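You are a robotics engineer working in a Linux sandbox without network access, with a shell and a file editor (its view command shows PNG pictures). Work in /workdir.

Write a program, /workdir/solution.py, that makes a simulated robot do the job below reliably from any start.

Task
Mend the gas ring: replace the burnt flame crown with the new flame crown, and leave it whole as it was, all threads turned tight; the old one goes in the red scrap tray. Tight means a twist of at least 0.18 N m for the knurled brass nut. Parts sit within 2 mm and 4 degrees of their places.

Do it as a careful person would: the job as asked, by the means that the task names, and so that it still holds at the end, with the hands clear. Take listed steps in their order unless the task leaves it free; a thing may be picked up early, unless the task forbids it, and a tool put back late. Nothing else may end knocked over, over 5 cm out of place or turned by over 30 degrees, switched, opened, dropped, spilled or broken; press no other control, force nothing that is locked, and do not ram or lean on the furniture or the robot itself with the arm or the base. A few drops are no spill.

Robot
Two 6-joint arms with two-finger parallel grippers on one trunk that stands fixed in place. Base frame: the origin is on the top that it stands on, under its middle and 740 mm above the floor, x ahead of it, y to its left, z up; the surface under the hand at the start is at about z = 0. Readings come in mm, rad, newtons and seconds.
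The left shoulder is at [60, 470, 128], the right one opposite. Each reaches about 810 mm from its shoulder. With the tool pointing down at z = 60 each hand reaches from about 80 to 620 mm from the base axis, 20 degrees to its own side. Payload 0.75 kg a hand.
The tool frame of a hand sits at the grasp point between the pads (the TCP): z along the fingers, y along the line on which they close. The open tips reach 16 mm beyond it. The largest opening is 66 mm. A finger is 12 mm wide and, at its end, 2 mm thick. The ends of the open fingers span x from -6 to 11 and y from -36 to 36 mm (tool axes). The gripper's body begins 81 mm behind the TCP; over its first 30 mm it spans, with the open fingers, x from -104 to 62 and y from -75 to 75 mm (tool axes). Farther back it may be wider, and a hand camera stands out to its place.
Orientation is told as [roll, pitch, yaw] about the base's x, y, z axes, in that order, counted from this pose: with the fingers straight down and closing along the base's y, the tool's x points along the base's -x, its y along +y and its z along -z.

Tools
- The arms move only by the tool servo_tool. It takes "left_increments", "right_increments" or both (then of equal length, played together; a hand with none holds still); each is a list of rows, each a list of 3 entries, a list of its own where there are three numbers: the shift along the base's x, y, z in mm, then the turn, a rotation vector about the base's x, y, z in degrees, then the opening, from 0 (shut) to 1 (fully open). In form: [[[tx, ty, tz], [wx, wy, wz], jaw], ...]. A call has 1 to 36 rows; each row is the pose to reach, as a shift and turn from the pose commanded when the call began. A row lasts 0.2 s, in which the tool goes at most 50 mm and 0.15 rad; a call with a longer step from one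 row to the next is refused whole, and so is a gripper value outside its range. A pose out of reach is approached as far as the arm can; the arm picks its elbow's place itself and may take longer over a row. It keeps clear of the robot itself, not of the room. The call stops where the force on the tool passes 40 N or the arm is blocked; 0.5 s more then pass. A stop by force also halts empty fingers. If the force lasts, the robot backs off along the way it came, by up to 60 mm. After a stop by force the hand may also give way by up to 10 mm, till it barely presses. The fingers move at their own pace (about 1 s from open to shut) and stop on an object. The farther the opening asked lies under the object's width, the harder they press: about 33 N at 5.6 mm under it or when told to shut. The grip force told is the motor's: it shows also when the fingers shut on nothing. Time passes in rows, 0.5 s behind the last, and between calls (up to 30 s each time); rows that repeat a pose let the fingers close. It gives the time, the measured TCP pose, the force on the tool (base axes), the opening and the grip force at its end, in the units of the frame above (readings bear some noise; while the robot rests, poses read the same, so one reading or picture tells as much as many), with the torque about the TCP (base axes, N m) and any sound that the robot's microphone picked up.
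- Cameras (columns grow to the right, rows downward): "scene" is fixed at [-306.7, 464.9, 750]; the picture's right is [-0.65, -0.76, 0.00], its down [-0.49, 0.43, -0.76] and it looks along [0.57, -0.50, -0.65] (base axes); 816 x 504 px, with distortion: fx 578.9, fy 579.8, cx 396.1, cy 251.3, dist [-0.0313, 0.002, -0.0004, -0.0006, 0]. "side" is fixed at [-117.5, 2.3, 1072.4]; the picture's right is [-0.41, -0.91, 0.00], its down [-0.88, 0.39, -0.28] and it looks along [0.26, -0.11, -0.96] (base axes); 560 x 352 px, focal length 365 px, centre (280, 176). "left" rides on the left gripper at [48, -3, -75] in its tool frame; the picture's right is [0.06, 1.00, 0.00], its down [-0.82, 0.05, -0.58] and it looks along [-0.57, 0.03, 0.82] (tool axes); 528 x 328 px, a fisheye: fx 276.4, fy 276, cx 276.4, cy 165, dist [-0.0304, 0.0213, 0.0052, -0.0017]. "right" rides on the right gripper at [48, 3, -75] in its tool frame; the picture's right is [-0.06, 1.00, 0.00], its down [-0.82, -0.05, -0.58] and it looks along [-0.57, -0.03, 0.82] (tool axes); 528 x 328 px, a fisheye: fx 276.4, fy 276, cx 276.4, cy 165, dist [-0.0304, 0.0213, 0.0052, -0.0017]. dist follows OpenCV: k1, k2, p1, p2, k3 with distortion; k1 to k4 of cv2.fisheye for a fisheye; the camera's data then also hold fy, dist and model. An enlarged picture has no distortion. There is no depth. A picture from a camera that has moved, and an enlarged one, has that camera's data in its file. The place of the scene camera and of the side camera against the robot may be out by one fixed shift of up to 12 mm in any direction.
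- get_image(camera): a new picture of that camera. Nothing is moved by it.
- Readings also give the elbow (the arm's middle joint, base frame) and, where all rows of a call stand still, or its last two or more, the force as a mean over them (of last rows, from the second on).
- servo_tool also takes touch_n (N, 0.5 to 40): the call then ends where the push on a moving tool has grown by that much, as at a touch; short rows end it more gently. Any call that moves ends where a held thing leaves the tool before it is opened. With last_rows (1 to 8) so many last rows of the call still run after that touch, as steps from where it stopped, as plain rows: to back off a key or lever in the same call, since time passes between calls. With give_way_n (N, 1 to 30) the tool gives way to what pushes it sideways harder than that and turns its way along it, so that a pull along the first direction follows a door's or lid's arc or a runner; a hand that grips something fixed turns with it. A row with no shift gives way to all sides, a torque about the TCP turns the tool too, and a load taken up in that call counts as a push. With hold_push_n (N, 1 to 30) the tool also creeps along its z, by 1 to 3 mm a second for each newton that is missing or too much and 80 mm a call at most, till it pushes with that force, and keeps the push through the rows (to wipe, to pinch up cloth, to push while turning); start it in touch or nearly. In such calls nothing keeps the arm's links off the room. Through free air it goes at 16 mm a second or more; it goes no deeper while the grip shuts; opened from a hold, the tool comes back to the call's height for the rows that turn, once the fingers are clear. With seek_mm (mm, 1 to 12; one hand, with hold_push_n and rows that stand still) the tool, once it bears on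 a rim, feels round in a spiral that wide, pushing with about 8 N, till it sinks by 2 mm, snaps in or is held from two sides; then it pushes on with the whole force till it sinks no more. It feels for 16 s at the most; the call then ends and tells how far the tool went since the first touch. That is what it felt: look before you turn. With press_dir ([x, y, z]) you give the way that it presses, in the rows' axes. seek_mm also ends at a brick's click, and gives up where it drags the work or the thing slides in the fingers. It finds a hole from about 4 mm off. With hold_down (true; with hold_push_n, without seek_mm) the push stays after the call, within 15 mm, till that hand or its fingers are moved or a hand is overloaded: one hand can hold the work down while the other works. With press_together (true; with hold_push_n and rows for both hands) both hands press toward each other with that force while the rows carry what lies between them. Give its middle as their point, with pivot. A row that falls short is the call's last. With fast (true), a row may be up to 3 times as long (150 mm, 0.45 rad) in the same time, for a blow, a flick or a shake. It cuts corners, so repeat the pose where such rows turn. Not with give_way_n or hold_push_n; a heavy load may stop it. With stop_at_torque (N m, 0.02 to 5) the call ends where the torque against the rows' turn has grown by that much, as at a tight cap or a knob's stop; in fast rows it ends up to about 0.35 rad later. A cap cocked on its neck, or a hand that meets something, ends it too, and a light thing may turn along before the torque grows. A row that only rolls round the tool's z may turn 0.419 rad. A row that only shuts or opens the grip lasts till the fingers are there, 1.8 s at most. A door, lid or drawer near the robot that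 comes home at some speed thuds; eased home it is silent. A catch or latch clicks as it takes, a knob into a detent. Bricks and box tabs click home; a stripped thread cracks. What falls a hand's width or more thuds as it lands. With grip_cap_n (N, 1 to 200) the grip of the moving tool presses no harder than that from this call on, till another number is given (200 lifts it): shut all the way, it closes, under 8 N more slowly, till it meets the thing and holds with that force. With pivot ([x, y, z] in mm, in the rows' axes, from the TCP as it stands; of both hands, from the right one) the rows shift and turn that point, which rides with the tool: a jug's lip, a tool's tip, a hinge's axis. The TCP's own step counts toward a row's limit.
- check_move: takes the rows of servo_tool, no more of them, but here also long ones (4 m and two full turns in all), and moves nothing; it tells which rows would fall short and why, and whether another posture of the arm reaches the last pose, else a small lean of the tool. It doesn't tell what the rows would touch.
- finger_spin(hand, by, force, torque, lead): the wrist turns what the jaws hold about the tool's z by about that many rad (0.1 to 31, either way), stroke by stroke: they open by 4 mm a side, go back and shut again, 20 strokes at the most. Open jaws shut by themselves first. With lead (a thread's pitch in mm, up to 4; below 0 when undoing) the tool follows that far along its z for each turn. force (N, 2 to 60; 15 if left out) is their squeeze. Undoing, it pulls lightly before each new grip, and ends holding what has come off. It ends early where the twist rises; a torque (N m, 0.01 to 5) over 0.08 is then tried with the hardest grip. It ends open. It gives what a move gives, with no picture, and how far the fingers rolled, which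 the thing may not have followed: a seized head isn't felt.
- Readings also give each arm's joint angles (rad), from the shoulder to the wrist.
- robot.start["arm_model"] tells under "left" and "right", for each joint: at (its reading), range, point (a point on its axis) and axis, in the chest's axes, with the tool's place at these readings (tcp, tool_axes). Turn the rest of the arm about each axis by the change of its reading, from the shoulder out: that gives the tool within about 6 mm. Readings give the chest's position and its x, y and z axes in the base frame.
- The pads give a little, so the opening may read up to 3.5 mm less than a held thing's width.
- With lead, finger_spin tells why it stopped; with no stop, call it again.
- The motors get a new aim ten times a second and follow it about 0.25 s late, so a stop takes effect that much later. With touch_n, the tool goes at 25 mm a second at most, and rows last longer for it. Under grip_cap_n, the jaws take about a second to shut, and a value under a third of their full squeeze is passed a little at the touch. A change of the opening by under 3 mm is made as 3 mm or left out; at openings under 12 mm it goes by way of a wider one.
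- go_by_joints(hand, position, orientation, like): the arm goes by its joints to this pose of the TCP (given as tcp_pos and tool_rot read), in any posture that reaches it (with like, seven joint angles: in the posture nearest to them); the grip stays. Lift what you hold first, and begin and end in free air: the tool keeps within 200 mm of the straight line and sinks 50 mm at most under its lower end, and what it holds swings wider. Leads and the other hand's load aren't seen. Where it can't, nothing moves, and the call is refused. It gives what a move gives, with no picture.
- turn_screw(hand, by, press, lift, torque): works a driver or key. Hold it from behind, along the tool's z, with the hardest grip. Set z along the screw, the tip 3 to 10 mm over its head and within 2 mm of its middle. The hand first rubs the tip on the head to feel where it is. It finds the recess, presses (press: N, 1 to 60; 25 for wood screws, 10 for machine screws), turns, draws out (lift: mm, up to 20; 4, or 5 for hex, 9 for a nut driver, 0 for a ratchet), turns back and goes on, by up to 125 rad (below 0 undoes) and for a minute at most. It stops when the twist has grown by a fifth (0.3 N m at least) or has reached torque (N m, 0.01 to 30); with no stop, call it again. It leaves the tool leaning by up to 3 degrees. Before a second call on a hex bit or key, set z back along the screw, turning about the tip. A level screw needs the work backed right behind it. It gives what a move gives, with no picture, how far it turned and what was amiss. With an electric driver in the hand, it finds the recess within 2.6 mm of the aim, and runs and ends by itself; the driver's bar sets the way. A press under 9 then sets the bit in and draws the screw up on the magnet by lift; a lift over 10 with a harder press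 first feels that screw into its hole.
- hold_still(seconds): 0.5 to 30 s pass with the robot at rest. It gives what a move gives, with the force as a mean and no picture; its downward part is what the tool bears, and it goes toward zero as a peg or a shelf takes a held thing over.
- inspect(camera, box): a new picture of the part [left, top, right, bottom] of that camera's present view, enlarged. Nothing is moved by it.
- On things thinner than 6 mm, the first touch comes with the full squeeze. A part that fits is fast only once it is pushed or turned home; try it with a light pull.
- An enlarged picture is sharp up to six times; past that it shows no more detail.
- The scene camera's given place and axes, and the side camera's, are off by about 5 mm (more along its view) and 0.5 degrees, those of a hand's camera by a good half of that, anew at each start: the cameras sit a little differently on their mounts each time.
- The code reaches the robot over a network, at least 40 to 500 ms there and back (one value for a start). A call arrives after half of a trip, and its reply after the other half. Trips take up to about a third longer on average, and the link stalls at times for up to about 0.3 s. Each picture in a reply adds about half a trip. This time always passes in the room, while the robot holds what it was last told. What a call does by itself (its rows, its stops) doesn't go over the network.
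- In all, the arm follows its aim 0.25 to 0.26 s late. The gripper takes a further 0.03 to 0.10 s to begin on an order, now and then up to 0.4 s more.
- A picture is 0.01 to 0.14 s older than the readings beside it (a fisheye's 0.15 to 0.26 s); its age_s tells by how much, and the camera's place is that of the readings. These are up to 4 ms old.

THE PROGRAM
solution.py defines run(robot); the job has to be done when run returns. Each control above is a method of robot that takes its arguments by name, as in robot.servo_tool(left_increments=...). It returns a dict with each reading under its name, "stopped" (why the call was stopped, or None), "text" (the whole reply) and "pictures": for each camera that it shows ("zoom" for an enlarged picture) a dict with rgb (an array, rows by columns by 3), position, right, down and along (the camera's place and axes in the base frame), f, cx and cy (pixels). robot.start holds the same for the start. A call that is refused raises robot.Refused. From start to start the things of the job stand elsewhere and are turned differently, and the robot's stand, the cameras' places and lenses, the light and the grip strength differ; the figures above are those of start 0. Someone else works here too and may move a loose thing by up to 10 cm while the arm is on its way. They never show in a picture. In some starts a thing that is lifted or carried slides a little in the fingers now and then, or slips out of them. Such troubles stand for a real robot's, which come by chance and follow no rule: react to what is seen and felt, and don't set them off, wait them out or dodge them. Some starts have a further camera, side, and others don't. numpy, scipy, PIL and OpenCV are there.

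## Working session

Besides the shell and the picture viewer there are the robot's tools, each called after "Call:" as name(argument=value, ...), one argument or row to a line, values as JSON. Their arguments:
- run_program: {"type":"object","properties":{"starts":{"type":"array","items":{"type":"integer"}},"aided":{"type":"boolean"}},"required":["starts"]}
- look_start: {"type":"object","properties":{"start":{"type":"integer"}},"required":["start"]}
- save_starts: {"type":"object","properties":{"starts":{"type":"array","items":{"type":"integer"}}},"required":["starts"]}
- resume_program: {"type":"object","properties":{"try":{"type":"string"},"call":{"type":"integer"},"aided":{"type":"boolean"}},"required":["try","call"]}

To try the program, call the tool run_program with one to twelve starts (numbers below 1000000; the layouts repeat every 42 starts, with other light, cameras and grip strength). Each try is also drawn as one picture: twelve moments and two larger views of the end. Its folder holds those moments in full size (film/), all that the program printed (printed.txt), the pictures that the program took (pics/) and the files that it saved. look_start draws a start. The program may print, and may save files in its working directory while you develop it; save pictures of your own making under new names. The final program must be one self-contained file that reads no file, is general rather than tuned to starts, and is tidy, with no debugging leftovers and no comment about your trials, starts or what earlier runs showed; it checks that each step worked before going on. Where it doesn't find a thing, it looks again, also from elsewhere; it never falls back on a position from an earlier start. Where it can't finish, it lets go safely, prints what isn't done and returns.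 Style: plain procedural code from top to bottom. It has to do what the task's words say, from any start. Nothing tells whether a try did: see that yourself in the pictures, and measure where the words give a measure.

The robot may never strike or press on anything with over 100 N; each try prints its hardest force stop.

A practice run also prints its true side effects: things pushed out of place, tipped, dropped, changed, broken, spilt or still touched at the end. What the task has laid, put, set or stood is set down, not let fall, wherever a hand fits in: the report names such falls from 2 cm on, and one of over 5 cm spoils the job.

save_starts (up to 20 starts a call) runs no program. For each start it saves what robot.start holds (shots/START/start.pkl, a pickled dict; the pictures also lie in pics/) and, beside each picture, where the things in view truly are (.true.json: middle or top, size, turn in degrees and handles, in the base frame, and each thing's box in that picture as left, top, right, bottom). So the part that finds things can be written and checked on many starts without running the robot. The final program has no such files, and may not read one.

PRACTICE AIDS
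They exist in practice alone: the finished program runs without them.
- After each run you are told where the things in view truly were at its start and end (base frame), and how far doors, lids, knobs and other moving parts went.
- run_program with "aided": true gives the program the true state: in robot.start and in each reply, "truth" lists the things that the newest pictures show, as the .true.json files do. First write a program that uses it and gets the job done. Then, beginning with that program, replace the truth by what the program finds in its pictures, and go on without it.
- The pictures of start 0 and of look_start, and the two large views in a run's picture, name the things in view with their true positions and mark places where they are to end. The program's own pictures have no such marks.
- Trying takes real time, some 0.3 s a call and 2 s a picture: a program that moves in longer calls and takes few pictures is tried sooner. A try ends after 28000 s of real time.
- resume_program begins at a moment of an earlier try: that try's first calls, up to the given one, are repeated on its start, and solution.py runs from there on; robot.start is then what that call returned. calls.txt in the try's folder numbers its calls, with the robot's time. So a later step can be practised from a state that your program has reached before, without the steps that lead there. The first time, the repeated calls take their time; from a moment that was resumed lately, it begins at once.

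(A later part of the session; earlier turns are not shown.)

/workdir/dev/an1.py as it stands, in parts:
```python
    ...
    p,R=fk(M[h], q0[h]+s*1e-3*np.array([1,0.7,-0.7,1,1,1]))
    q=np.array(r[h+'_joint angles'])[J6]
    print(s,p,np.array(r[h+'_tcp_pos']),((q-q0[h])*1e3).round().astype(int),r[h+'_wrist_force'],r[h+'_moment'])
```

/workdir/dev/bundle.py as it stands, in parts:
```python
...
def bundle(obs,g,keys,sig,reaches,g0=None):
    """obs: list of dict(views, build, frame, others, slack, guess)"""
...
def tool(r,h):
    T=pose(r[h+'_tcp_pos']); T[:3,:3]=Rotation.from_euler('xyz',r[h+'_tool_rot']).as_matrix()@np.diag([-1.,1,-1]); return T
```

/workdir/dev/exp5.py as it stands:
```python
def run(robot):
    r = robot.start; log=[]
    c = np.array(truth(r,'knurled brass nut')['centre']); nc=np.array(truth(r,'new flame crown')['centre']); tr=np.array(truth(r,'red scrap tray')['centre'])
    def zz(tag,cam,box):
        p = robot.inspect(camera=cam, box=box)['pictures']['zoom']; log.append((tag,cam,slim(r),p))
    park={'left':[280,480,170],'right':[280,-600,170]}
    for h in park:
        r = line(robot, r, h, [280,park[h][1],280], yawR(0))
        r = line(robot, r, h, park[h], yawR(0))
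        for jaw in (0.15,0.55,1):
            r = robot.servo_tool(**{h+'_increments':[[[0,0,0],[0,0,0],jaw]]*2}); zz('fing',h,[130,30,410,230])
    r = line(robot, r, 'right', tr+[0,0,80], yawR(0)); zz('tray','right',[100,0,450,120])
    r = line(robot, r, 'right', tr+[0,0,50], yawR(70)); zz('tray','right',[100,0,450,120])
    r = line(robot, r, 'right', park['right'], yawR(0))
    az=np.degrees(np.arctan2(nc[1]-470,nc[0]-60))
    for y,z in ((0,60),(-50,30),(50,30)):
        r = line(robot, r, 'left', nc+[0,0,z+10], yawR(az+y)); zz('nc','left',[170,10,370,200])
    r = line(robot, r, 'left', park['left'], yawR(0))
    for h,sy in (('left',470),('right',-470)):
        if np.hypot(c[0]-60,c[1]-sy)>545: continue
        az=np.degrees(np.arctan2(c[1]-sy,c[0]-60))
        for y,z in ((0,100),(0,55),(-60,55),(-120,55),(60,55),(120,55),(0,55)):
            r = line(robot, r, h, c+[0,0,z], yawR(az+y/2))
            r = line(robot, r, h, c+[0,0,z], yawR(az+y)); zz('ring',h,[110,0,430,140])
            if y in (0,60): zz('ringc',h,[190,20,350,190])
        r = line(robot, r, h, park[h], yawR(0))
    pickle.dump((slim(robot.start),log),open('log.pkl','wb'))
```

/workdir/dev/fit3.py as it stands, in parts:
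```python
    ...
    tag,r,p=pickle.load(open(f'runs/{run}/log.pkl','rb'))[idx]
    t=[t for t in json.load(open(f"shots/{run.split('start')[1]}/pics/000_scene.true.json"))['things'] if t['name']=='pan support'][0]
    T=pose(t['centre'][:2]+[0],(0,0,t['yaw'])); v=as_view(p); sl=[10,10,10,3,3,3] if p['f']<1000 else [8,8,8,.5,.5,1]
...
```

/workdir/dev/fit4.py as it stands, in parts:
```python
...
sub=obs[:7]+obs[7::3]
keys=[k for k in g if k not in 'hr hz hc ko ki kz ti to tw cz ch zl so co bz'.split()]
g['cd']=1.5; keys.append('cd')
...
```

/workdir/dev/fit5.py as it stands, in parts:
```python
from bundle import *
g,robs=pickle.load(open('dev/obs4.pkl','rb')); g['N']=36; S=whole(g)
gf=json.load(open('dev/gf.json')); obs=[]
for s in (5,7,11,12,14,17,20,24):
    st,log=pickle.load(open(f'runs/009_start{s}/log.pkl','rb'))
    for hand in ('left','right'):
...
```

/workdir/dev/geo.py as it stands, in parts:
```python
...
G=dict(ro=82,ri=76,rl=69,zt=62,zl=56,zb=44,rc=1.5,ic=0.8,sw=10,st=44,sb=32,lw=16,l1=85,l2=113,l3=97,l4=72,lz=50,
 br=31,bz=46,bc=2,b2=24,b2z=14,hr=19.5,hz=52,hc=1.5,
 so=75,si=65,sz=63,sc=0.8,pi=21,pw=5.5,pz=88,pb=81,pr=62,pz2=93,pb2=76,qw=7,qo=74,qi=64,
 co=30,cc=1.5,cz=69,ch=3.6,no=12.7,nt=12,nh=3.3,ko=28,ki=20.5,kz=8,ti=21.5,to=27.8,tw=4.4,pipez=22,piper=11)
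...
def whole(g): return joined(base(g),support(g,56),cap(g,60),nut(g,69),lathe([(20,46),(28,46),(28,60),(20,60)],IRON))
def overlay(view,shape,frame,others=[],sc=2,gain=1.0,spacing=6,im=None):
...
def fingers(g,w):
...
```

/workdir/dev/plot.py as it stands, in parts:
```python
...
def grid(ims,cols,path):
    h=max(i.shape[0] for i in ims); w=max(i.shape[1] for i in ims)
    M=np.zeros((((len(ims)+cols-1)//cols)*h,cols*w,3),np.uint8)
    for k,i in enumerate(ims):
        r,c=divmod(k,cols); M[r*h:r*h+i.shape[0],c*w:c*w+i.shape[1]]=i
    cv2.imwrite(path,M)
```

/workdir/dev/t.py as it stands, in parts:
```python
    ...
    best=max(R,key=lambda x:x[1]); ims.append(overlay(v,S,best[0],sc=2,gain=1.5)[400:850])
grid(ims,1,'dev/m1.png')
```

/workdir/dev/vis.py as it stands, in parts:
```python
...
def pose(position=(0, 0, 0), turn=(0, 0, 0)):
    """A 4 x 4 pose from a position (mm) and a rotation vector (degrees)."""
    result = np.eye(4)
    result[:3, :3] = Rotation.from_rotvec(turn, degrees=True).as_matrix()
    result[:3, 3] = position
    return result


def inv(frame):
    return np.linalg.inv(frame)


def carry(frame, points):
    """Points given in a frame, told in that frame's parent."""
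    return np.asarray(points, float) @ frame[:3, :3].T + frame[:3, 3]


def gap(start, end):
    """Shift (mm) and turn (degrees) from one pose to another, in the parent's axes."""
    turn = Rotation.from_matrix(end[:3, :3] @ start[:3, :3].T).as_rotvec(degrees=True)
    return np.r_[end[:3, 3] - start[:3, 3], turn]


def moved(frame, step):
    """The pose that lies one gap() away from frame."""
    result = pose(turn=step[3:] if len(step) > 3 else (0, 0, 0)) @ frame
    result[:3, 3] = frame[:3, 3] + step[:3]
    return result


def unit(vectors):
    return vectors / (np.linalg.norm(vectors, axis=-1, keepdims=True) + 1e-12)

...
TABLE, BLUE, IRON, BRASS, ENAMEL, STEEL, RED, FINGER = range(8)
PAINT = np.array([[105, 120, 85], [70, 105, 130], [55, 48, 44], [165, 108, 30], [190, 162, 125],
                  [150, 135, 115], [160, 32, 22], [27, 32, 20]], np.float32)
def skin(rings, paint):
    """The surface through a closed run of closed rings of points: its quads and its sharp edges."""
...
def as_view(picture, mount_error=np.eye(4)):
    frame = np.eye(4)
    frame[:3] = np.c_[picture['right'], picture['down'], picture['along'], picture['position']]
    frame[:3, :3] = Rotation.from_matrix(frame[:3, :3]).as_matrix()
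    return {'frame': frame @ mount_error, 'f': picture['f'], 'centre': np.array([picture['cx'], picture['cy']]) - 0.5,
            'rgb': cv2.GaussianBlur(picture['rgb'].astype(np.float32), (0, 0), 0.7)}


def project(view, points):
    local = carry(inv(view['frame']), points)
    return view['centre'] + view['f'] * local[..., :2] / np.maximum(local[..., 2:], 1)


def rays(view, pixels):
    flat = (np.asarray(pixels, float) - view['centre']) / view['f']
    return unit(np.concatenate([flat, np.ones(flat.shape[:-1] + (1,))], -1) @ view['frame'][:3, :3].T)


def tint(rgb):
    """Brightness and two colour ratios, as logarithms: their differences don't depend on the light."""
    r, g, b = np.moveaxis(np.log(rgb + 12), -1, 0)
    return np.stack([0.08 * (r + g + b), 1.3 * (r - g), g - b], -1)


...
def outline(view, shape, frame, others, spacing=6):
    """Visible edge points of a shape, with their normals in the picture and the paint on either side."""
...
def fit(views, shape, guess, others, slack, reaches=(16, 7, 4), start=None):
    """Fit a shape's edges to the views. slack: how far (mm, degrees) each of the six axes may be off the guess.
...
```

```bash
cd /workdir; cat >> dev/vis.py <<'E'


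def on_plane(view, pixels, height):
    """Where the pixels' rays meet a level plane."""
    sight, eye = rays(view, pixels), view['frame'][:3, 3]
    return eye + sight * (height - eye[2]) / np.minimum(sight[..., 2:], -1e-3)


def sweep(view, shape, guess, others, radius, yaws=(0,), count=3):
    """The likeliest level shifts (up to radius) and turns of a shape, by sliding its outline over the picture."""
    corners = carry(guess, shape['quads']).reshape(-1, 3)
    height = np.percentile(corners[:, 2], 60)
    size = np.linalg.norm(corners[:, :2] - guess[:2, 3], axis=1).max()
    cell = max(size / 60, radius / 110, 0.7)
    span = int(radius / cell)
    half = span + int(2 * size / cell)
    ticks = np.arange(-half, half + 1) * cell
    plane = np.dstack([*np.meshgrid(ticks + guess[0, 3], ticks + guess[1, 3]), np.full((len(ticks),) * 2, height)])
    level = cv2.remap(view['rgb'], project(view, plane).astype(np.float32), None, cv2.INTER_LINEAR,
                      borderMode=cv2.BORDER_REPLICATE)
    slopes = np.dstack(np.gradient(cv2.GaussianBlur(tint(level), (0, 0), 1.2), axis=(1, 0)))
    best = []
    for yaw in yaws:
        frame = guess @ pose(turn=(0, 0, yaw))
        points, normals, paint = outline(view, shape, frame, others, 3)
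        pixels = project(view, carry(frame, points))
        places = on_plane(view, pixels, height)
        across = unit(on_plane(view, pixels + normals[:, ::-1] * [1, -1], height) - places)[:, 1::-1] * [1, -1]
        cells = np.rint((places[:, :2] - guess[:2, 3]) / cell).astype(int) + half - span
        wanted = tint(PAINT[paint[1]]) - tint(PAINT[paint[0]])
        usable = np.flatnonzero((paint[0] != paint[1]) & np.all((cells >= 0) & (cells <= 2 * (half - span)), 1))
        score = np.zeros((2 * span + 1,) * 2, np.float32)
        usable = usable[::len(usable) // 200 + 1]
        for k in usable:
            kernel = np.outer(across[k], wanted[k]).ravel() * 6 / (wanted[k] @ wanted[k])
            window = slopes[cells[k, 1]:cells[k, 1] + len(score), cells[k, 0]:cells[k, 0] + len(score)]
            score += np.clip(cv2.transform(window, kernel[None]), -0.3, 1) / len(usable)
        rows, columns = np.nonzero((score >= cv2.dilate(score, np.ones((7, 7)))) & (score > 0.6 * score.max()))
        best += [(score[r, c], (c - span) * cell, (r - span) * cell, yaw) for r, c in zip(rows, columns)]
    return [moved(guess @ pose(turn=(0, 0, yaw)), (x, y, 0)) for _, x, y, yaw in sorted(best)[:-count - 1:-1]]
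E
cat >> dev/geo.py <<'E'
G.update(tl=65,tw2=50,tr=8,tt=3,tz=25,tb=0)
def tray(g):
    def ring(inset,z):
        a=np.radians(np.arange(4)[:,None]*90+[0,30,60,90]).ravel(); s=np.repeat([(1,1),(-1,1),(-1,-1),(1,-1)],4,0)
        return np.c_[s*[g['tl']-g['tr'],g['tw2']-g['tr']]+(g['tr']-inset)*np.c_[np.cos(a),np.sin(a)],np.full(16,z)]
    return skin([ring(0,0)*[0,0,1],ring(g['tb'],0),ring(0,g['tz']),ring(g['tt'],g['tz']),ring(g['tt'],4),ring(0,4)*[0,0,1]],RED)
E
cat > dev/fit6.py <<'E'
from bundle import *
g,robs=pickle.load(open('dev/obs4.pkl','rb')); g={**G,**g}; g['N']=36; W=whole(g)
gf=json.load(open('dev/gf.json')); obs=[]; tobs=[]; ringerr={}
for s in (5,7,11,12,14,17,20,24):
    st,log=pickle.load(open(f'runs/009_start{s}/log.pkl','rb')); C={}
    tr=lambda n:(lambda t:pose(t['centre'][:2]+[0],(0,0,t['yaw'])))([t for t in st['truth'] if t['name']==n][0])
    for tag,h,r,p in (log[2],log[5]):
        v=as_view(p); v['rgb']=np.repeat(v['rgb'].max(2,keepdims=True),3,2); v['frame']=inv(tool(r,h))@v['frame']
        best=max((fit([v],fingers(gf,r[h+'_width']),np.eye(4),[],[4,4,4,.3,.3,.3],(24,12,6,4),pose((dx,dy,2))) for dx in(-6,0,6) for dy in (-3,3)),key=lambda x:x[1]); C[h]=inv(best[0])@v['frame']
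    for tag,h,r,p in log:
        T=tool(r,h); v=as_view(p); v['frame']=T@C[h]; O=[(fingers(gf,65),T)]
        if tag=='ring' and (s,h) not in ringerr:
            t0=time.time(); R=[fit([v],W,c,O,[10,10,10,4,4,4],(20,10,6,4)) for c in sweep(v,W,tr('pan support'),O,60,count=1)]
            ringerr[s,h]=(gap(tr('pan support')@pose((0,0,100)),R[0][0]@pose((0,0,100))),r[h+'_joint angles']); print(s,h,[round(x[1],2) for x in R],round(time.time()-t0,2))
        if tag in('nc','tray'):
            b,n,L=(crown,'new flame crown',obs) if tag=='nc' else (tray,'red scrap tray',tobs); S=b(g)
            R=[fit([v],S,c,O,[10,10,10,4,4,6],(20,10,6,4)) for c in sweep(v,S,tr(n),O,40,(-5,0,5))]
            L.append(dict(views=[v],build=b,frame=max(R,key=lambda x:x[1])[0],guess=tr(n),slack=[10,10,10,4,4,6],others=O,id=(s,h),q6=r[h+'_joint angles']))
g=bundle(obs,g,'ki kz ti to tw'.split(),{'*':2},(10,8,6,4,4))
g=bundle(tobs,g,'tr tt tb tw2'.split(),{'*':2},(10,8,6,4,4))
last=None
for o in obs+tobs:
    if o['id']!=last and o['id'] in ringerr: print('RING    ',*ringerr[o['id']])
    last=o['id']; print(o['id'],gap(o['guess']@pose((0,0,40)),o['frame']@pose((0,0,40))),round(o['q'],2),o['q6'][:4])
pickle.dump(g,open('dev/g6.pkl','wb'))
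grid([overlay(o['views'][0],o['build'](g),o['frame'],o['others'],sc=1.3) for o in (obs[1],obs[14],tobs[0])],3,'dev/m1.png')
E
export OPENBLAS_NUM_THREADS=1; time python3 dev/fit6.py
```

```text
5 left [0.9] 0.23
5 right [0.87] 0.19
7 left [0.88] 0.2
11 left [0.92] 0.2
11 right [0.86] 0.18
12 left [0.89] 0.18
14 left [0.89] 0.18
14 right [0.84] 0.17
17 left [0.88] 0.18
17 right [0.84] 0.2
20 left [0.91] 0.19
24 left [0.9] 0.19
24 right [0.85] 0.19
10 q 0.837
8 q 0.819
6 q 0.748
4 q 0.738
4 q 0.736
{'ki': 21.9, 'kz': 8.88, 'ti': 21.9, 'to': 28.4, 'tw': 4.35}
10 q 0.989
8 q 0.981
6 q 0.97
4 q 0.968
4 q 0.967
{'tr': 9.77, 'tt': 2.21, 'tb': 0.17, 'tw2': 50.13}
RING     [ 0.6  -1.1  -0.26 -0.33 -0.1  -1.  ] [1.18, 0.691, 0.0, 0.695, 0.0, 1.756, 0.0]
(5, 'left') [ 1.48 -1.33 -3.05 -0.22 -0.18 -1.31] 0.72 [0.691, 0.0, 0.0, 2.103]
(5, 'left') [-0.2  -1.71 -2.25 -0.37 -0.04 -1.3 ] 0.72 [0.691, 0.073, 0.0, 2.108]
(5, 'left') [ 1.79  0.62 -2.09  0.06 -0.32 -1.21] 0.72 [0.702, 0.075, 0.0, 2.136]
RING     [ 3.65  6.9  -3.49  1.91 -0.02 -2.12] [1.138, 0.393, 0.0, 1.203, -0.002, 1.548, -0.003]
(7, 'left') [ 1.71  3.09 -4.08  0.78  1.07 -2.47] 0.76 [0.36, 0.129, 0.0, 1.939]
(7, 'left') [ 0.79  1.51 -2.93  0.95  1.08 -2.57] 0.7 [0.36, 0.188, 0.0, 1.951]
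(7, 'left') [ 2.16  4.57 -2.94  1.    1.06 -2.47] 0.72 [0.36, 0.188, 0.0, 1.967]
RING     [-0.46  2.97 -0.05  0.2   1.53 -5.  ] [1.265, 0.632, 0.0, 0.801, 0.002, 1.709, -0.003]
(11, 'left') [-0.06 -0.11 -2.48 -0.41  1.15 -4.03] 0.76 [0.714, -0.11, 0.0, 2.241]
(11, 'left') [ 0.22  0.24 -2.17 -0.31  1.45 11.08] 0.75 [0.726, -0.042, 0.0, 2.257]
(11, 'left') [ 1.98  2.21 -2.1  -0.31  1.02 -3.96] 0.74 [0.731, -0.04, 0.0, 2.272]
RING     [ 3.8   5.05 -1.57  1.57 -0.25 -1.34] [1.145, 0.333, 0.0, 1.293, -0.002, 1.52, -0.012]
(12, 'left') [ 1.66  2.04 -3.54  0.99  0.85 -1.1 ] 0.71 [0.489, 0.068, 0.0, 2.019]
(12, 'left') [ 0.71  0.74 -2.86  0.79  0.91 -1.23] 0.73 [0.489, 0.141, 0.0, 2.014]
(12, 'left') [ 2.06  3.46 -2.5   1.36  0.85 -1.05] 0.74 [0.506, 0.145, 0.0, 2.039]
RING     [-1.76 -9.11 -1.17 -1.85 -0.75  2.13] [1.152, 0.499, 0.0, 1.03, -0.003, 1.616, -0.003]
(14, 'left') [ 2.63 -4.58 -3.14 -0.88 -1.85  2.94] 0.68 [0.412, -0.602, 0.0, 2.615]
(14, 'left') [ 1.38 -4.67 -2.45 -0.82 -1.69  2.98] 0.71 [0.408, -0.56, 0.0, 2.672]
(14, 'left') [  2.04  -2.54  -2.15  -0.44  -1.88 -12.01] 0.72 [0.408, -0.529, 0.0, 2.688]
RING     [-6.88 -3.63 -2.94 -1.76  3.32 -1.5 ] [1.264, 0.648, 0.0, 0.778, 0.0, 1.721, -0.003]
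(17, 'left') [-1.14 -8.56 -4.15 -4.02 -0.01  1.82] 0.75 [0.262, -0.234, 0.0, 2.339]
(17, 'left') [-1.75 -5.4  -3.06 -3.85 -0.07  2.52] 0.76 [0.269, -0.157, 0.0, 2.409]
(17, 'left') [ -1.43  -2.64  -3.25  -3.59  -0.42 -12.59] 0.77 [0.272, -0.155, 0.0, 2.41]
RING     [16.99  5.27 -4.32  4.63 -6.97 -3.66] [1.185, 0.326, 0.0, 1.3, -0.005, 1.52, -0.009]
(20, 'left') [13.65  4.49 -5.62  4.2  -5.74  7.45] 0.79 [1.025, -0.075, 0.0, 2.194]
(20, 'left') [ 8.88  2.15 -4.9   3.91 -5.19  6.83] 0.72 [1.025, -0.003, 0.0, 2.206]
(20, 'left') [10.39  2.66 -5.01  4.91 -4.75 -8.25] 0.73 [1.033, 0.0, 0.0, 2.225]
RING     [ -4.12 -11.68  -3.15  -2.11  -0.99   1.54] [1.272, 0.567, 0.0, 0.915, -0.002, 1.663, -0.009]
(24, 'left') [ 2.58 -5.3  -2.92 -1.11 -2.48  1.36] 0.76 [0.506, -0.164, 0.0, 2.29]
(24, 'left') [-0.32 -5.98 -2.9  -1.3  -2.1   1.35] 0.75 [0.501, -0.079, 0.0, 2.3]
(24, 'left') [ 0.93 -2.8  -2.52 -0.88 -2.57  1.33] 0.75 [0.51, -0.079, 0.0, 2.32]
RING     [ 3.22  5.76 -0.93 -0.27 -2.99  5.79] [1.148, 0.494, 0.0, 1.037, 0.0, 1.613, -0.003]
(5, 'right') [ 2.82 -0.09 -1.05 -2.11 -1.44  6.67] 1.0 [0.408, 0.229, 0.0, 1.735]
(5, 'right') [ 2.46  1.24 -1.21 -1.54 -1.67  6.88] 0.97 [0.41, 0.297, 0.0, 1.733]
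(7, 'right') [ 1.86  3.55 -0.95  2.23 -0.17  1.93] 0.98 [0.182, 0.141, 0.0, 1.852]
(7, 'right') [ 1.38  3.4  -1.1   2.22 -1.64  1.67] 0.98 [0.176, 0.204, 0.0, 1.866]
RING     [-4.98  4.77 -0.76  1.24  0.95 -1.25] [1.23, 0.386, 0.0, 1.21, -0.002, 1.548, -0.005]
(11, 'right') [ 2.38  1.28 -1.25  1.74 -1.07 -1.61] 1.0 [-0.093, 0.059, 0.0, 1.984]
(11, 'right') [ 1.7   1.5  -0.91  1.89 -0.66 -1.73] 0.92 [-0.093, 0.124, 0.0, 1.983]
(12, 'right') [-3.61  5.12 -1.56  2.05  0.62  1.54] 1.0 [0.819, -0.246, 0.0, 2.302]
(12, 'right') [-2.46  4.79 -1.33  1.88  0.88  1.22] 0.9 [0.81, -0.157, 0.0, 2.323]
RING     [ 3.25 -1.43 -2.04 -1.08 -0.81 -3.14] [1.178, 0.684, 0.0, 0.724, -0.002, 1.744, -0.005]
(14, 'right') [ 2.9  -3.08 -1.   -1.23  0.14 -2.16] 1.0 [0.553, -0.379, 0.0, 2.419]
(14, 'right') [ 0.6  -0.61 -0.98 -1.8  -0.62 -1.9 ] 0.97 [0.557, -0.297, 0.0, 2.468]
RING     [-2.77 -2.79  0.78  0.34  2.48  1.85] [1.22, 0.386, 0.0, 1.21, 0.003, 1.552, -0.002]
(17, 'right') [-1.82  5.27 -1.22  2.41  1.51  1.25] 1.0 [0.244, -0.538, 0.0, 2.51]
(17, 'right') [-2.19  4.87 -2.32  1.72  0.21  0.67] 0.94 [0.26, -0.461, 0.0, 2.597]
(20, 'right') [ 0.14 -0.72 -1.43  0.42  0.92  2.32] 0.99 [0.436, -0.124, 0.0, 2.176]
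(20, 'right') [-0.39  0.28 -1.35 -0.11  0.62  2.34] 0.84 [0.431, -0.058, 0.0, 2.213]
RING     [-6.04 10.22  1.51  2.7   0.28  3.98] [1.246, 0.435, 0.0, 1.133, 0.002, 1.578, 0.002]
(24, 'right') [-1.46  5.93 -0.85  2.14 -1.07  4.35] 0.99 [0.689, -0.244, 0.0, 2.306]
(24, 'right') [-1.26  5.96 -0.9   2.32 -0.86  4.15] 0.99 [0.691, -0.164, 0.0, 2.323]
real	0m12.755s
user	0m12.006s
sys	0m0.639s
```

View /workdir/dev/m1.png

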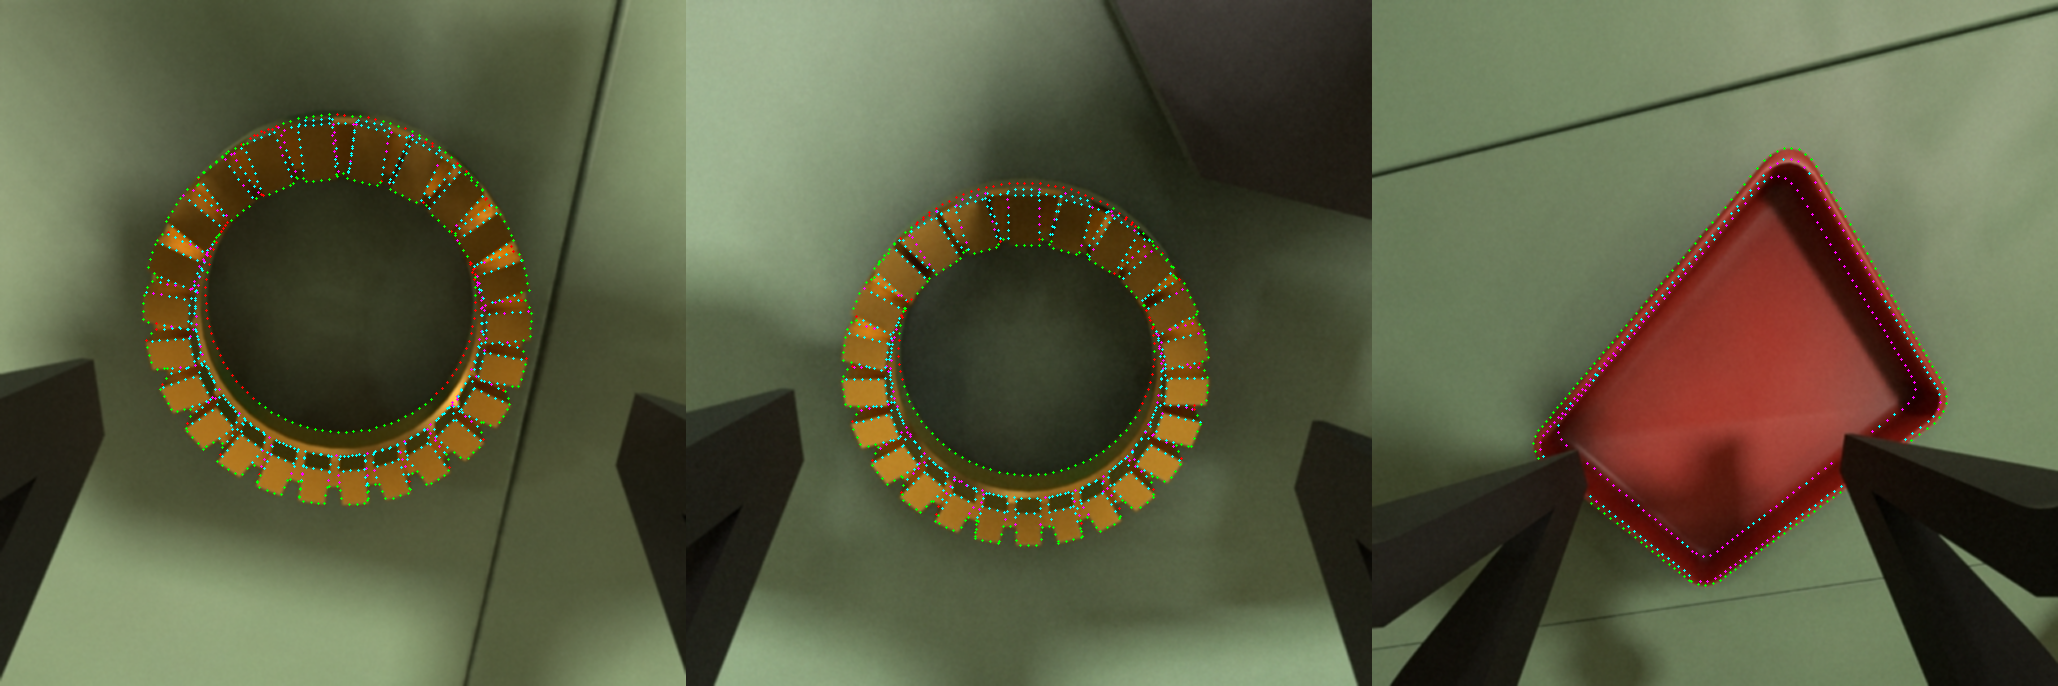

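```bash
cd /workdir; ls dev runs; cat dev/vis.py
```

```text
dev:
an1.py
base.py
bundle.py
exp1.py
exp2.py
exp3.py
exp4.py
exp5.py
fit1.py
fit2.py
fit3.py
fit3.txt
fit4.py
fit5.py
fit6.py
g6.pkl
geo.py
gf.json
m1.png
mont.py
obs3.pkl
obs4.pkl
plot.py
t.py
table.py
vis.py

runs:
003_start1
004_start0
005_start0
005_start6
006_start6
007_start6
008_start18
008_start5
008_start8
009_start11
009_start12
009_start14
009_start17
009_start20
009_start24
009_start5
009_start7
import cv2
import numpy as np
from scipy.spatial.transform import Rotation

# ---------------------------------------------------------------- poses

def pose(position=(0, 0, 0), turn=(0, 0, 0)):
    """A 4 x 4 pose from a position (mm) and a rotation vector (degrees)."""
    result = np.eye(4)
    result[:3, :3] = Rotation.from_rotvec(turn, degrees=True).as_matrix()
    result[:3, 3] = position
    return result


def inv(frame):
    return np.linalg.inv(frame)


def carry(frame, points):
    """Points given in a frame, told in that frame's parent."""
    return np.asarray(points, float) @ frame[:3, :3].T + frame[:3, 3]


def gap(start, end):
    """Shift (mm) and turn (degrees) from one pose to another, in the parent's axes."""
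    turn = Rotation.from_matrix(end[:3, :3] @ start[:3, :3].T).as_rotvec(degrees=True)
    return np.r_[end[:3, 3] - start[:3, 3], turn]


def moved(frame, step):
    """The pose that lies one gap() away from frame."""
    result = pose(turn=step[3:] if len(step) > 3 else (0, 0, 0)) @ frame
    result[:3, 3] = frame[:3, 3] + step[:3]
    return result


def unit(vectors):
    return vectors / (np.linalg.norm(vectors, axis=-1, keepdims=True) + 1e-12)

# ---------------------------------------------------------------- shapes

TABLE, BLUE, IRON, BRASS, ENAMEL, STEEL, RED, FINGER = range(8)
PAINT = np.array([[105, 120, 85], [70, 105, 130], [55, 48, 44], [165, 108, 30], [190, 162, 125],
                  [150, 135, 115], [160, 32, 22], [27, 32, 20]], np.float32)


def skin(rings, paint):
    """The surface through a closed run of closed rings of points: its quads and its sharp edges."""
    a = np.asarray(rings, float)
    b, d = np.roll(a, -1, 1), np.roll(a, -1, 0)
    c = np.roll(b, -1, 0)
    area = np.cross(c - a, d - b)
    normal = unit(area) * np.sign(np.sum(area * a))
    edges = np.concatenate([np.stack([a, b, normal, np.roll(normal, 1, 0)], 2),
                            np.stack([a, d, normal, np.roll(normal, 1, 1)], 2)]).reshape(-1, 4, 3)
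    edges = edges[(np.linalg.norm(np.cross(edges[:, 2], edges[:, 3]), axis=1) > 0.02)
                  & (np.linalg.norm(edges[:, 0] - edges[:, 1], axis=1) > 0.01)]
    real = np.linalg.norm(area, axis=2) > 1e-6
    return {'quads': np.stack([a, b, c, d], 2)[real], 'normals': normal[real],
            'paint': np.full(real.sum(), paint), 'edges': edges}


def lathe(profile, paint, sides=32, frame=np.eye(4)):
    """A turned part from its (radius, height) outline."""
    angle = np.arange(sides) * 2 * np.pi / sides
    return skin([carry(frame, np.c_[r * np.cos(angle), r * np.sin(angle), np.full(sides, z)])
                 for r, z in profile], paint)


def ribs(outline, width, paint, angles):
    """Upright plates with a (radius, height) outline, one at each angle round the axis."""
    outline = np.array(outline, float)
    middle = np.broadcast_to(outline.mean(0), outline.shape)
    rings = [np.c_[ring[:, 0], np.full(len(ring), side * width / 2), ring[:, 1]]
             for ring, side in ((middle, -1), (outline, -1), (outline, 1), (middle, 1))]
    return joined(*[skin(carry(pose(turn=(0, 0, angle)), rings), paint) for angle in angles])


def joined(*shapes):
    return {key: np.concatenate([shape[key] for shape in shapes]) for key in shapes[0]}

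# ---------------------------------------------------------------- fitting shapes to pictures

def as_view(picture, mount_error=np.eye(4)):
    frame = np.eye(4)
    frame[:3] = np.c_[picture['right'], picture['down'], picture['along'], picture['position']]
    frame[:3, :3] = Rotation.from_matrix(frame[:3, :3]).as_matrix()
    return {'frame': frame @ mount_error, 'f': picture['f'], 'centre': np.array([picture['cx'], picture['cy']]) - 0.5,
            'rgb': cv2.GaussianBlur(picture['rgb'].astype(np.float32), (0, 0), 0.7)}


def project(view, points):
    local = carry(inv(view['frame']), points)
    return view['centre'] + view['f'] * local[..., :2] / np.maximum(local[..., 2:], 1)


def rays(view, pixels):
    flat = (np.asarray(pixels, float) - view['centre']) / view['f']
    return unit(np.concatenate([flat, np.ones(flat.shape[:-1] + (1,))], -1) @ view['frame'][:3, :3].T)


def tint(rgb):
    """Brightness and two colour ratios, as logarithms: their differences don't depend on the light."""
    r, g, b = np.moveaxis(np.log(rgb + 12), -1, 0)
    return np.stack([0.08 * (r + g + b), 1.3 * (r - g), g - b], -1)


def first_hits(view, scene, pixels):
    """Distance to, and paint of, what each pixel shows of the scene's (shape, pose) pairs."""
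    eye = view['frame'][:3, 3]
    quads = np.concatenate([carry(frame, shape['quads']) for shape, frame in scene]) - eye
    normals = np.concatenate([shape['normals'] @ frame[:3, :3].T for shape, frame in scene])
    paint = np.concatenate([shape['paint'] for shape, _ in scene])
    offset = np.sum(normals * quads.mean(1), 1)
    front = offset < -1e-6
    quads, normals, paint, offset = quads[front], normals[front], paint[front], offset[front]
    walls = np.cross(quads, np.roll(quads, -1, 1))
    walls *= np.sign(np.sum(walls.sum(1) * quads.mean(1), 1))[:, None, None]
    sight = rays(view, pixels)
    inside = np.ones((len(quads), len(sight)), bool)
    for k in range(4):
        inside &= walls[:, k].astype(np.float32) @ sight.T.astype(np.float32) >= -1e-4
    face, ray = np.nonzero(inside)
    depth = offset[face] / np.minimum(np.sum(normals[face] * sight[ray], 1), -1e-9)
    order = np.argsort(-depth)
    distance, seen = np.full(len(sight), np.inf), np.full(len(sight), TABLE)
    distance[ray[order]], seen[ray[order]] = depth[order], paint[face[order]]
    return distance, seen


def outline(view, shape, frame, others, spacing=6):
    """Visible edge points of a shape, with their normals in the picture and the paint on either side."""
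    edges = shape['edges']
    toward = carry(inv(frame), view['frame'][:3, 3]) - edges[:, 0]
    front = np.sum(edges[:, 2:] * toward[:, None], 2) > 0
    crease = front.all(1) & (np.sum(edges[:, 2] * edges[:, 3], 1) < 0.3)
    edges = edges[(front[:, 0] != front[:, 1]) | crease]
    along = np.diff(project(view, carry(frame, edges[:, :2])), axis=1)[:, 0]
    run = np.r_[0, np.cumsum(np.minimum(np.linalg.norm(along, axis=1), 600))]
    index, share = np.divmod(np.interp(np.arange(1, run[-1], spacing), run, np.arange(len(run))), 1)
    index = index.astype(int)
    points = edges[index, 0] + share[:, None] * (edges[index, 1] - edges[index, 0])
    normals = unit(along[index])[:, ::-1] * [1, -1]
    pixels = project(view, carry(frame, points))
    keep = np.all((pixels > 4) & (pixels < np.array(view['rgb'].shape[1::-1]) - 5), 1)
    points, normals, pixels = points[keep], normals[keep], pixels[keep]
    probes = np.concatenate([pixels + k * normals for k in (0, -2, 2)])
    distance, paint = (x.reshape(3, -1) for x in first_hits(view, [(shape, frame)] + others, probes))
    keep = distance[0] > np.linalg.norm(carry(frame, points) - view['frame'][:3, 3], axis=1) - 0.3
    if shape['paint'][0] != FINGER:
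        keep &= np.all(paint != FINGER, 0)
    return points[keep], normals[keep], paint[1:, keep]


def edge_candidates(view, pixels, normals, paint, reach):
    """Places along each normal where the picture has an edge, and how well each suits the expected paint."""
    steps = np.arange(-reach - 3, reach + 4)
    lines = pixels[:, None] + steps[:, None] * normals[:, None]
    sideways = normals[:, None, ::-1] * [1, -1]
    colour = np.mean([cv2.remap(view['rgb'], (lines + k * sideways).astype(np.float32), None, cv2.INTER_LINEAR,
                                borderMode=cv2.BORDER_REPLICATE) for k in (-1.5, 0, 1.5)], 0)
    slope = np.linalg.norm(colour[:, 3:-1] - colour[:, 1:-3], axis=2)
    before, here, after = slope[:, :-2], slope[:, 1:-1], slope[:, 2:]
    peak = (here > before) & (here >= after)
    places = steps[3:-3] + np.clip(0.5 * (after - before) / (2 * here - before - after + 1e-6), -0.5, 0.5)
    tints = tint(colour)
    change = tints[:, 5:-1] - tints[:, 1:-5]
    wanted = tint(PAINT[paint[1]]) - tint(PAINT[paint[0]])
    suits = np.einsum('nkc,nc->nk', change, wanted) / (np.sum(wanted ** 2, 1)[:, None] + 1e-9)
    suits = np.clip(suits / 0.4 - 0.15, 0, 1) * np.clip(np.einsum('nkc,nc->nk', unit(change), unit(wanted)) / 0.7, 0, 1)
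    suits[paint[0] == paint[1]] = 0.35
    return places, peak * suits * np.clip((here - 2.5) / 6, 0, 1)


def fit(views, shape, guess, others, slack, reaches=(16, 7, 4), start=None):
    """Fit a shape's edges to the views. slack: how far (mm, degrees) each of the six axes may be off the guess.

    Returns the pose, the share of the outline that was found, and the number of outline points."""
    frame = guess if start is None else start
    slack = np.array(slack, float)
    for reach in reaches:
        found = []
        for view in views:
            points, normals, paint = outline(view, shape, frame, others)
            if len(points):
                pixels = project(view, carry(frame, points))
                slopes = [np.sum((project(view, carry(moved(frame, 0.01 * axis), points)) - pixels) * normals, 1) / 0.01
                          for axis in np.eye(6)]
                found.append((np.transpose(slopes), *edge_candidates(view, pixels, normals, paint, reach), paint[0] != paint[1]))
        if not found:
            return guess, 0.0, 0
        slopes, places, merit, telling = (np.concatenate(column) for column in zip(*found))
        step = np.zeros(6)
        for width in np.geomspace(reach / 2, max(reach / 8, 0.8), 12):
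            weight = merit * np.exp(-0.5 * ((places - (slopes @ step)[:, None]) / width) ** 2)
            total = weight.sum(1) + 1e-9
            aim = (weight * places).sum(1) / total
            trust = total / (total + 0.3) / (1 + width) ** 2
            step = np.linalg.solve((slopes.T * trust) @ slopes + np.diag(slack ** -2),
                                   (slopes.T * trust) @ aim - gap(guess, frame) * slack ** -2)
        frame = moved(frame, step)
    return frame, float(np.sum(total[telling] > 0.25) / max(telling.sum(), 1)), int(telling.sum())


def on_plane(view, pixels, height):
    """Where the pixels' rays meet a level plane."""
    sight, eye = rays(view, pixels), view['frame'][:3, 3]
    return eye + sight * (height - eye[2]) / np.minimum(sight[..., 2:], -1e-3)


def sweep(view, shape, guess, others, radius, yaws=(0,), count=3):
    """The likeliest level shifts (up to radius) and turns of a shape, by sliding its outline over the picture."""
    corners = carry(guess, shape['quads']).reshape(-1, 3)
    height = np.percentile(corners[:, 2], 60)
    size = np.linalg.norm(corners[:, :2] - guess[:2, 3], axis=1).max()
    cell = max(size / 60, radius / 110, 0.7)
    span = int(radius / cell)
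    half = span + int(2 * size / cell)
    ticks = np.arange(-half, half + 1) * cell
    plane = np.dstack([*np.meshgrid(ticks + guess[0, 3], ticks + guess[1, 3]), np.full((len(ticks),) * 2, height)])
    level = cv2.remap(view['rgb'], project(view, plane).astype(np.float32), None, cv2.INTER_LINEAR,
                      borderMode=cv2.BORDER_REPLICATE)
    slopes = np.dstack(np.gradient(cv2.GaussianBlur(tint(level), (0, 0), 1.2), axis=(1, 0)))
    best = []
    for yaw in yaws:
        frame = guess @ pose(turn=(0, 0, yaw))
        points, normals, paint = outline(view, shape, frame, others, 3)
        pixels = project(view, carry(frame, points))
        places = on_plane(view, pixels, height)
        across = unit(on_plane(view, pixels + normals[:, ::-1] * [1, -1], height) - places)[:, 1::-1] * [1, -1]
        cells = np.rint((places[:, :2] - guess[:2, 3]) / cell).astype(int) + half - span
        wanted = tint(PAINT[paint[1]]) - tint(PAINT[paint[0]])
        usable = np.flatnonzero((paint[0] != paint[1]) & np.all((cells >= 0) & (cells <= 2 * (half - span)), 1))
        score = np.zeros((2 * span + 1,) * 2, np.float32)
        usable = usable[::len(usable) // 200 + 1]
        for k in usable:
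            kernel = np.outer(across[k], wanted[k]).ravel() * 6 / (wanted[k] @ wanted[k])
            window = slopes[cells[k, 1]:cells[k, 1] + len(score), cells[k, 0]:cells[k, 0] + len(score)]
            score += np.clip(cv2.transform(window, kernel[None]), -0.3, 1) / len(usable)
        rows, columns = np.nonzero((score >= cv2.dilate(score, np.ones((7, 7)))) & (score > 0.6 * score.max()))
        best += [(score[r, c], (c - span) * cell, (r - span) * cell, yaw) for r, c in zip(rows, columns)]
    return [moved(guess @ pose(turn=(0, 0, yaw)), (x, y, 0)) for _, x, y, yaw in sorted(best)[:-count - 1:-1]]
```

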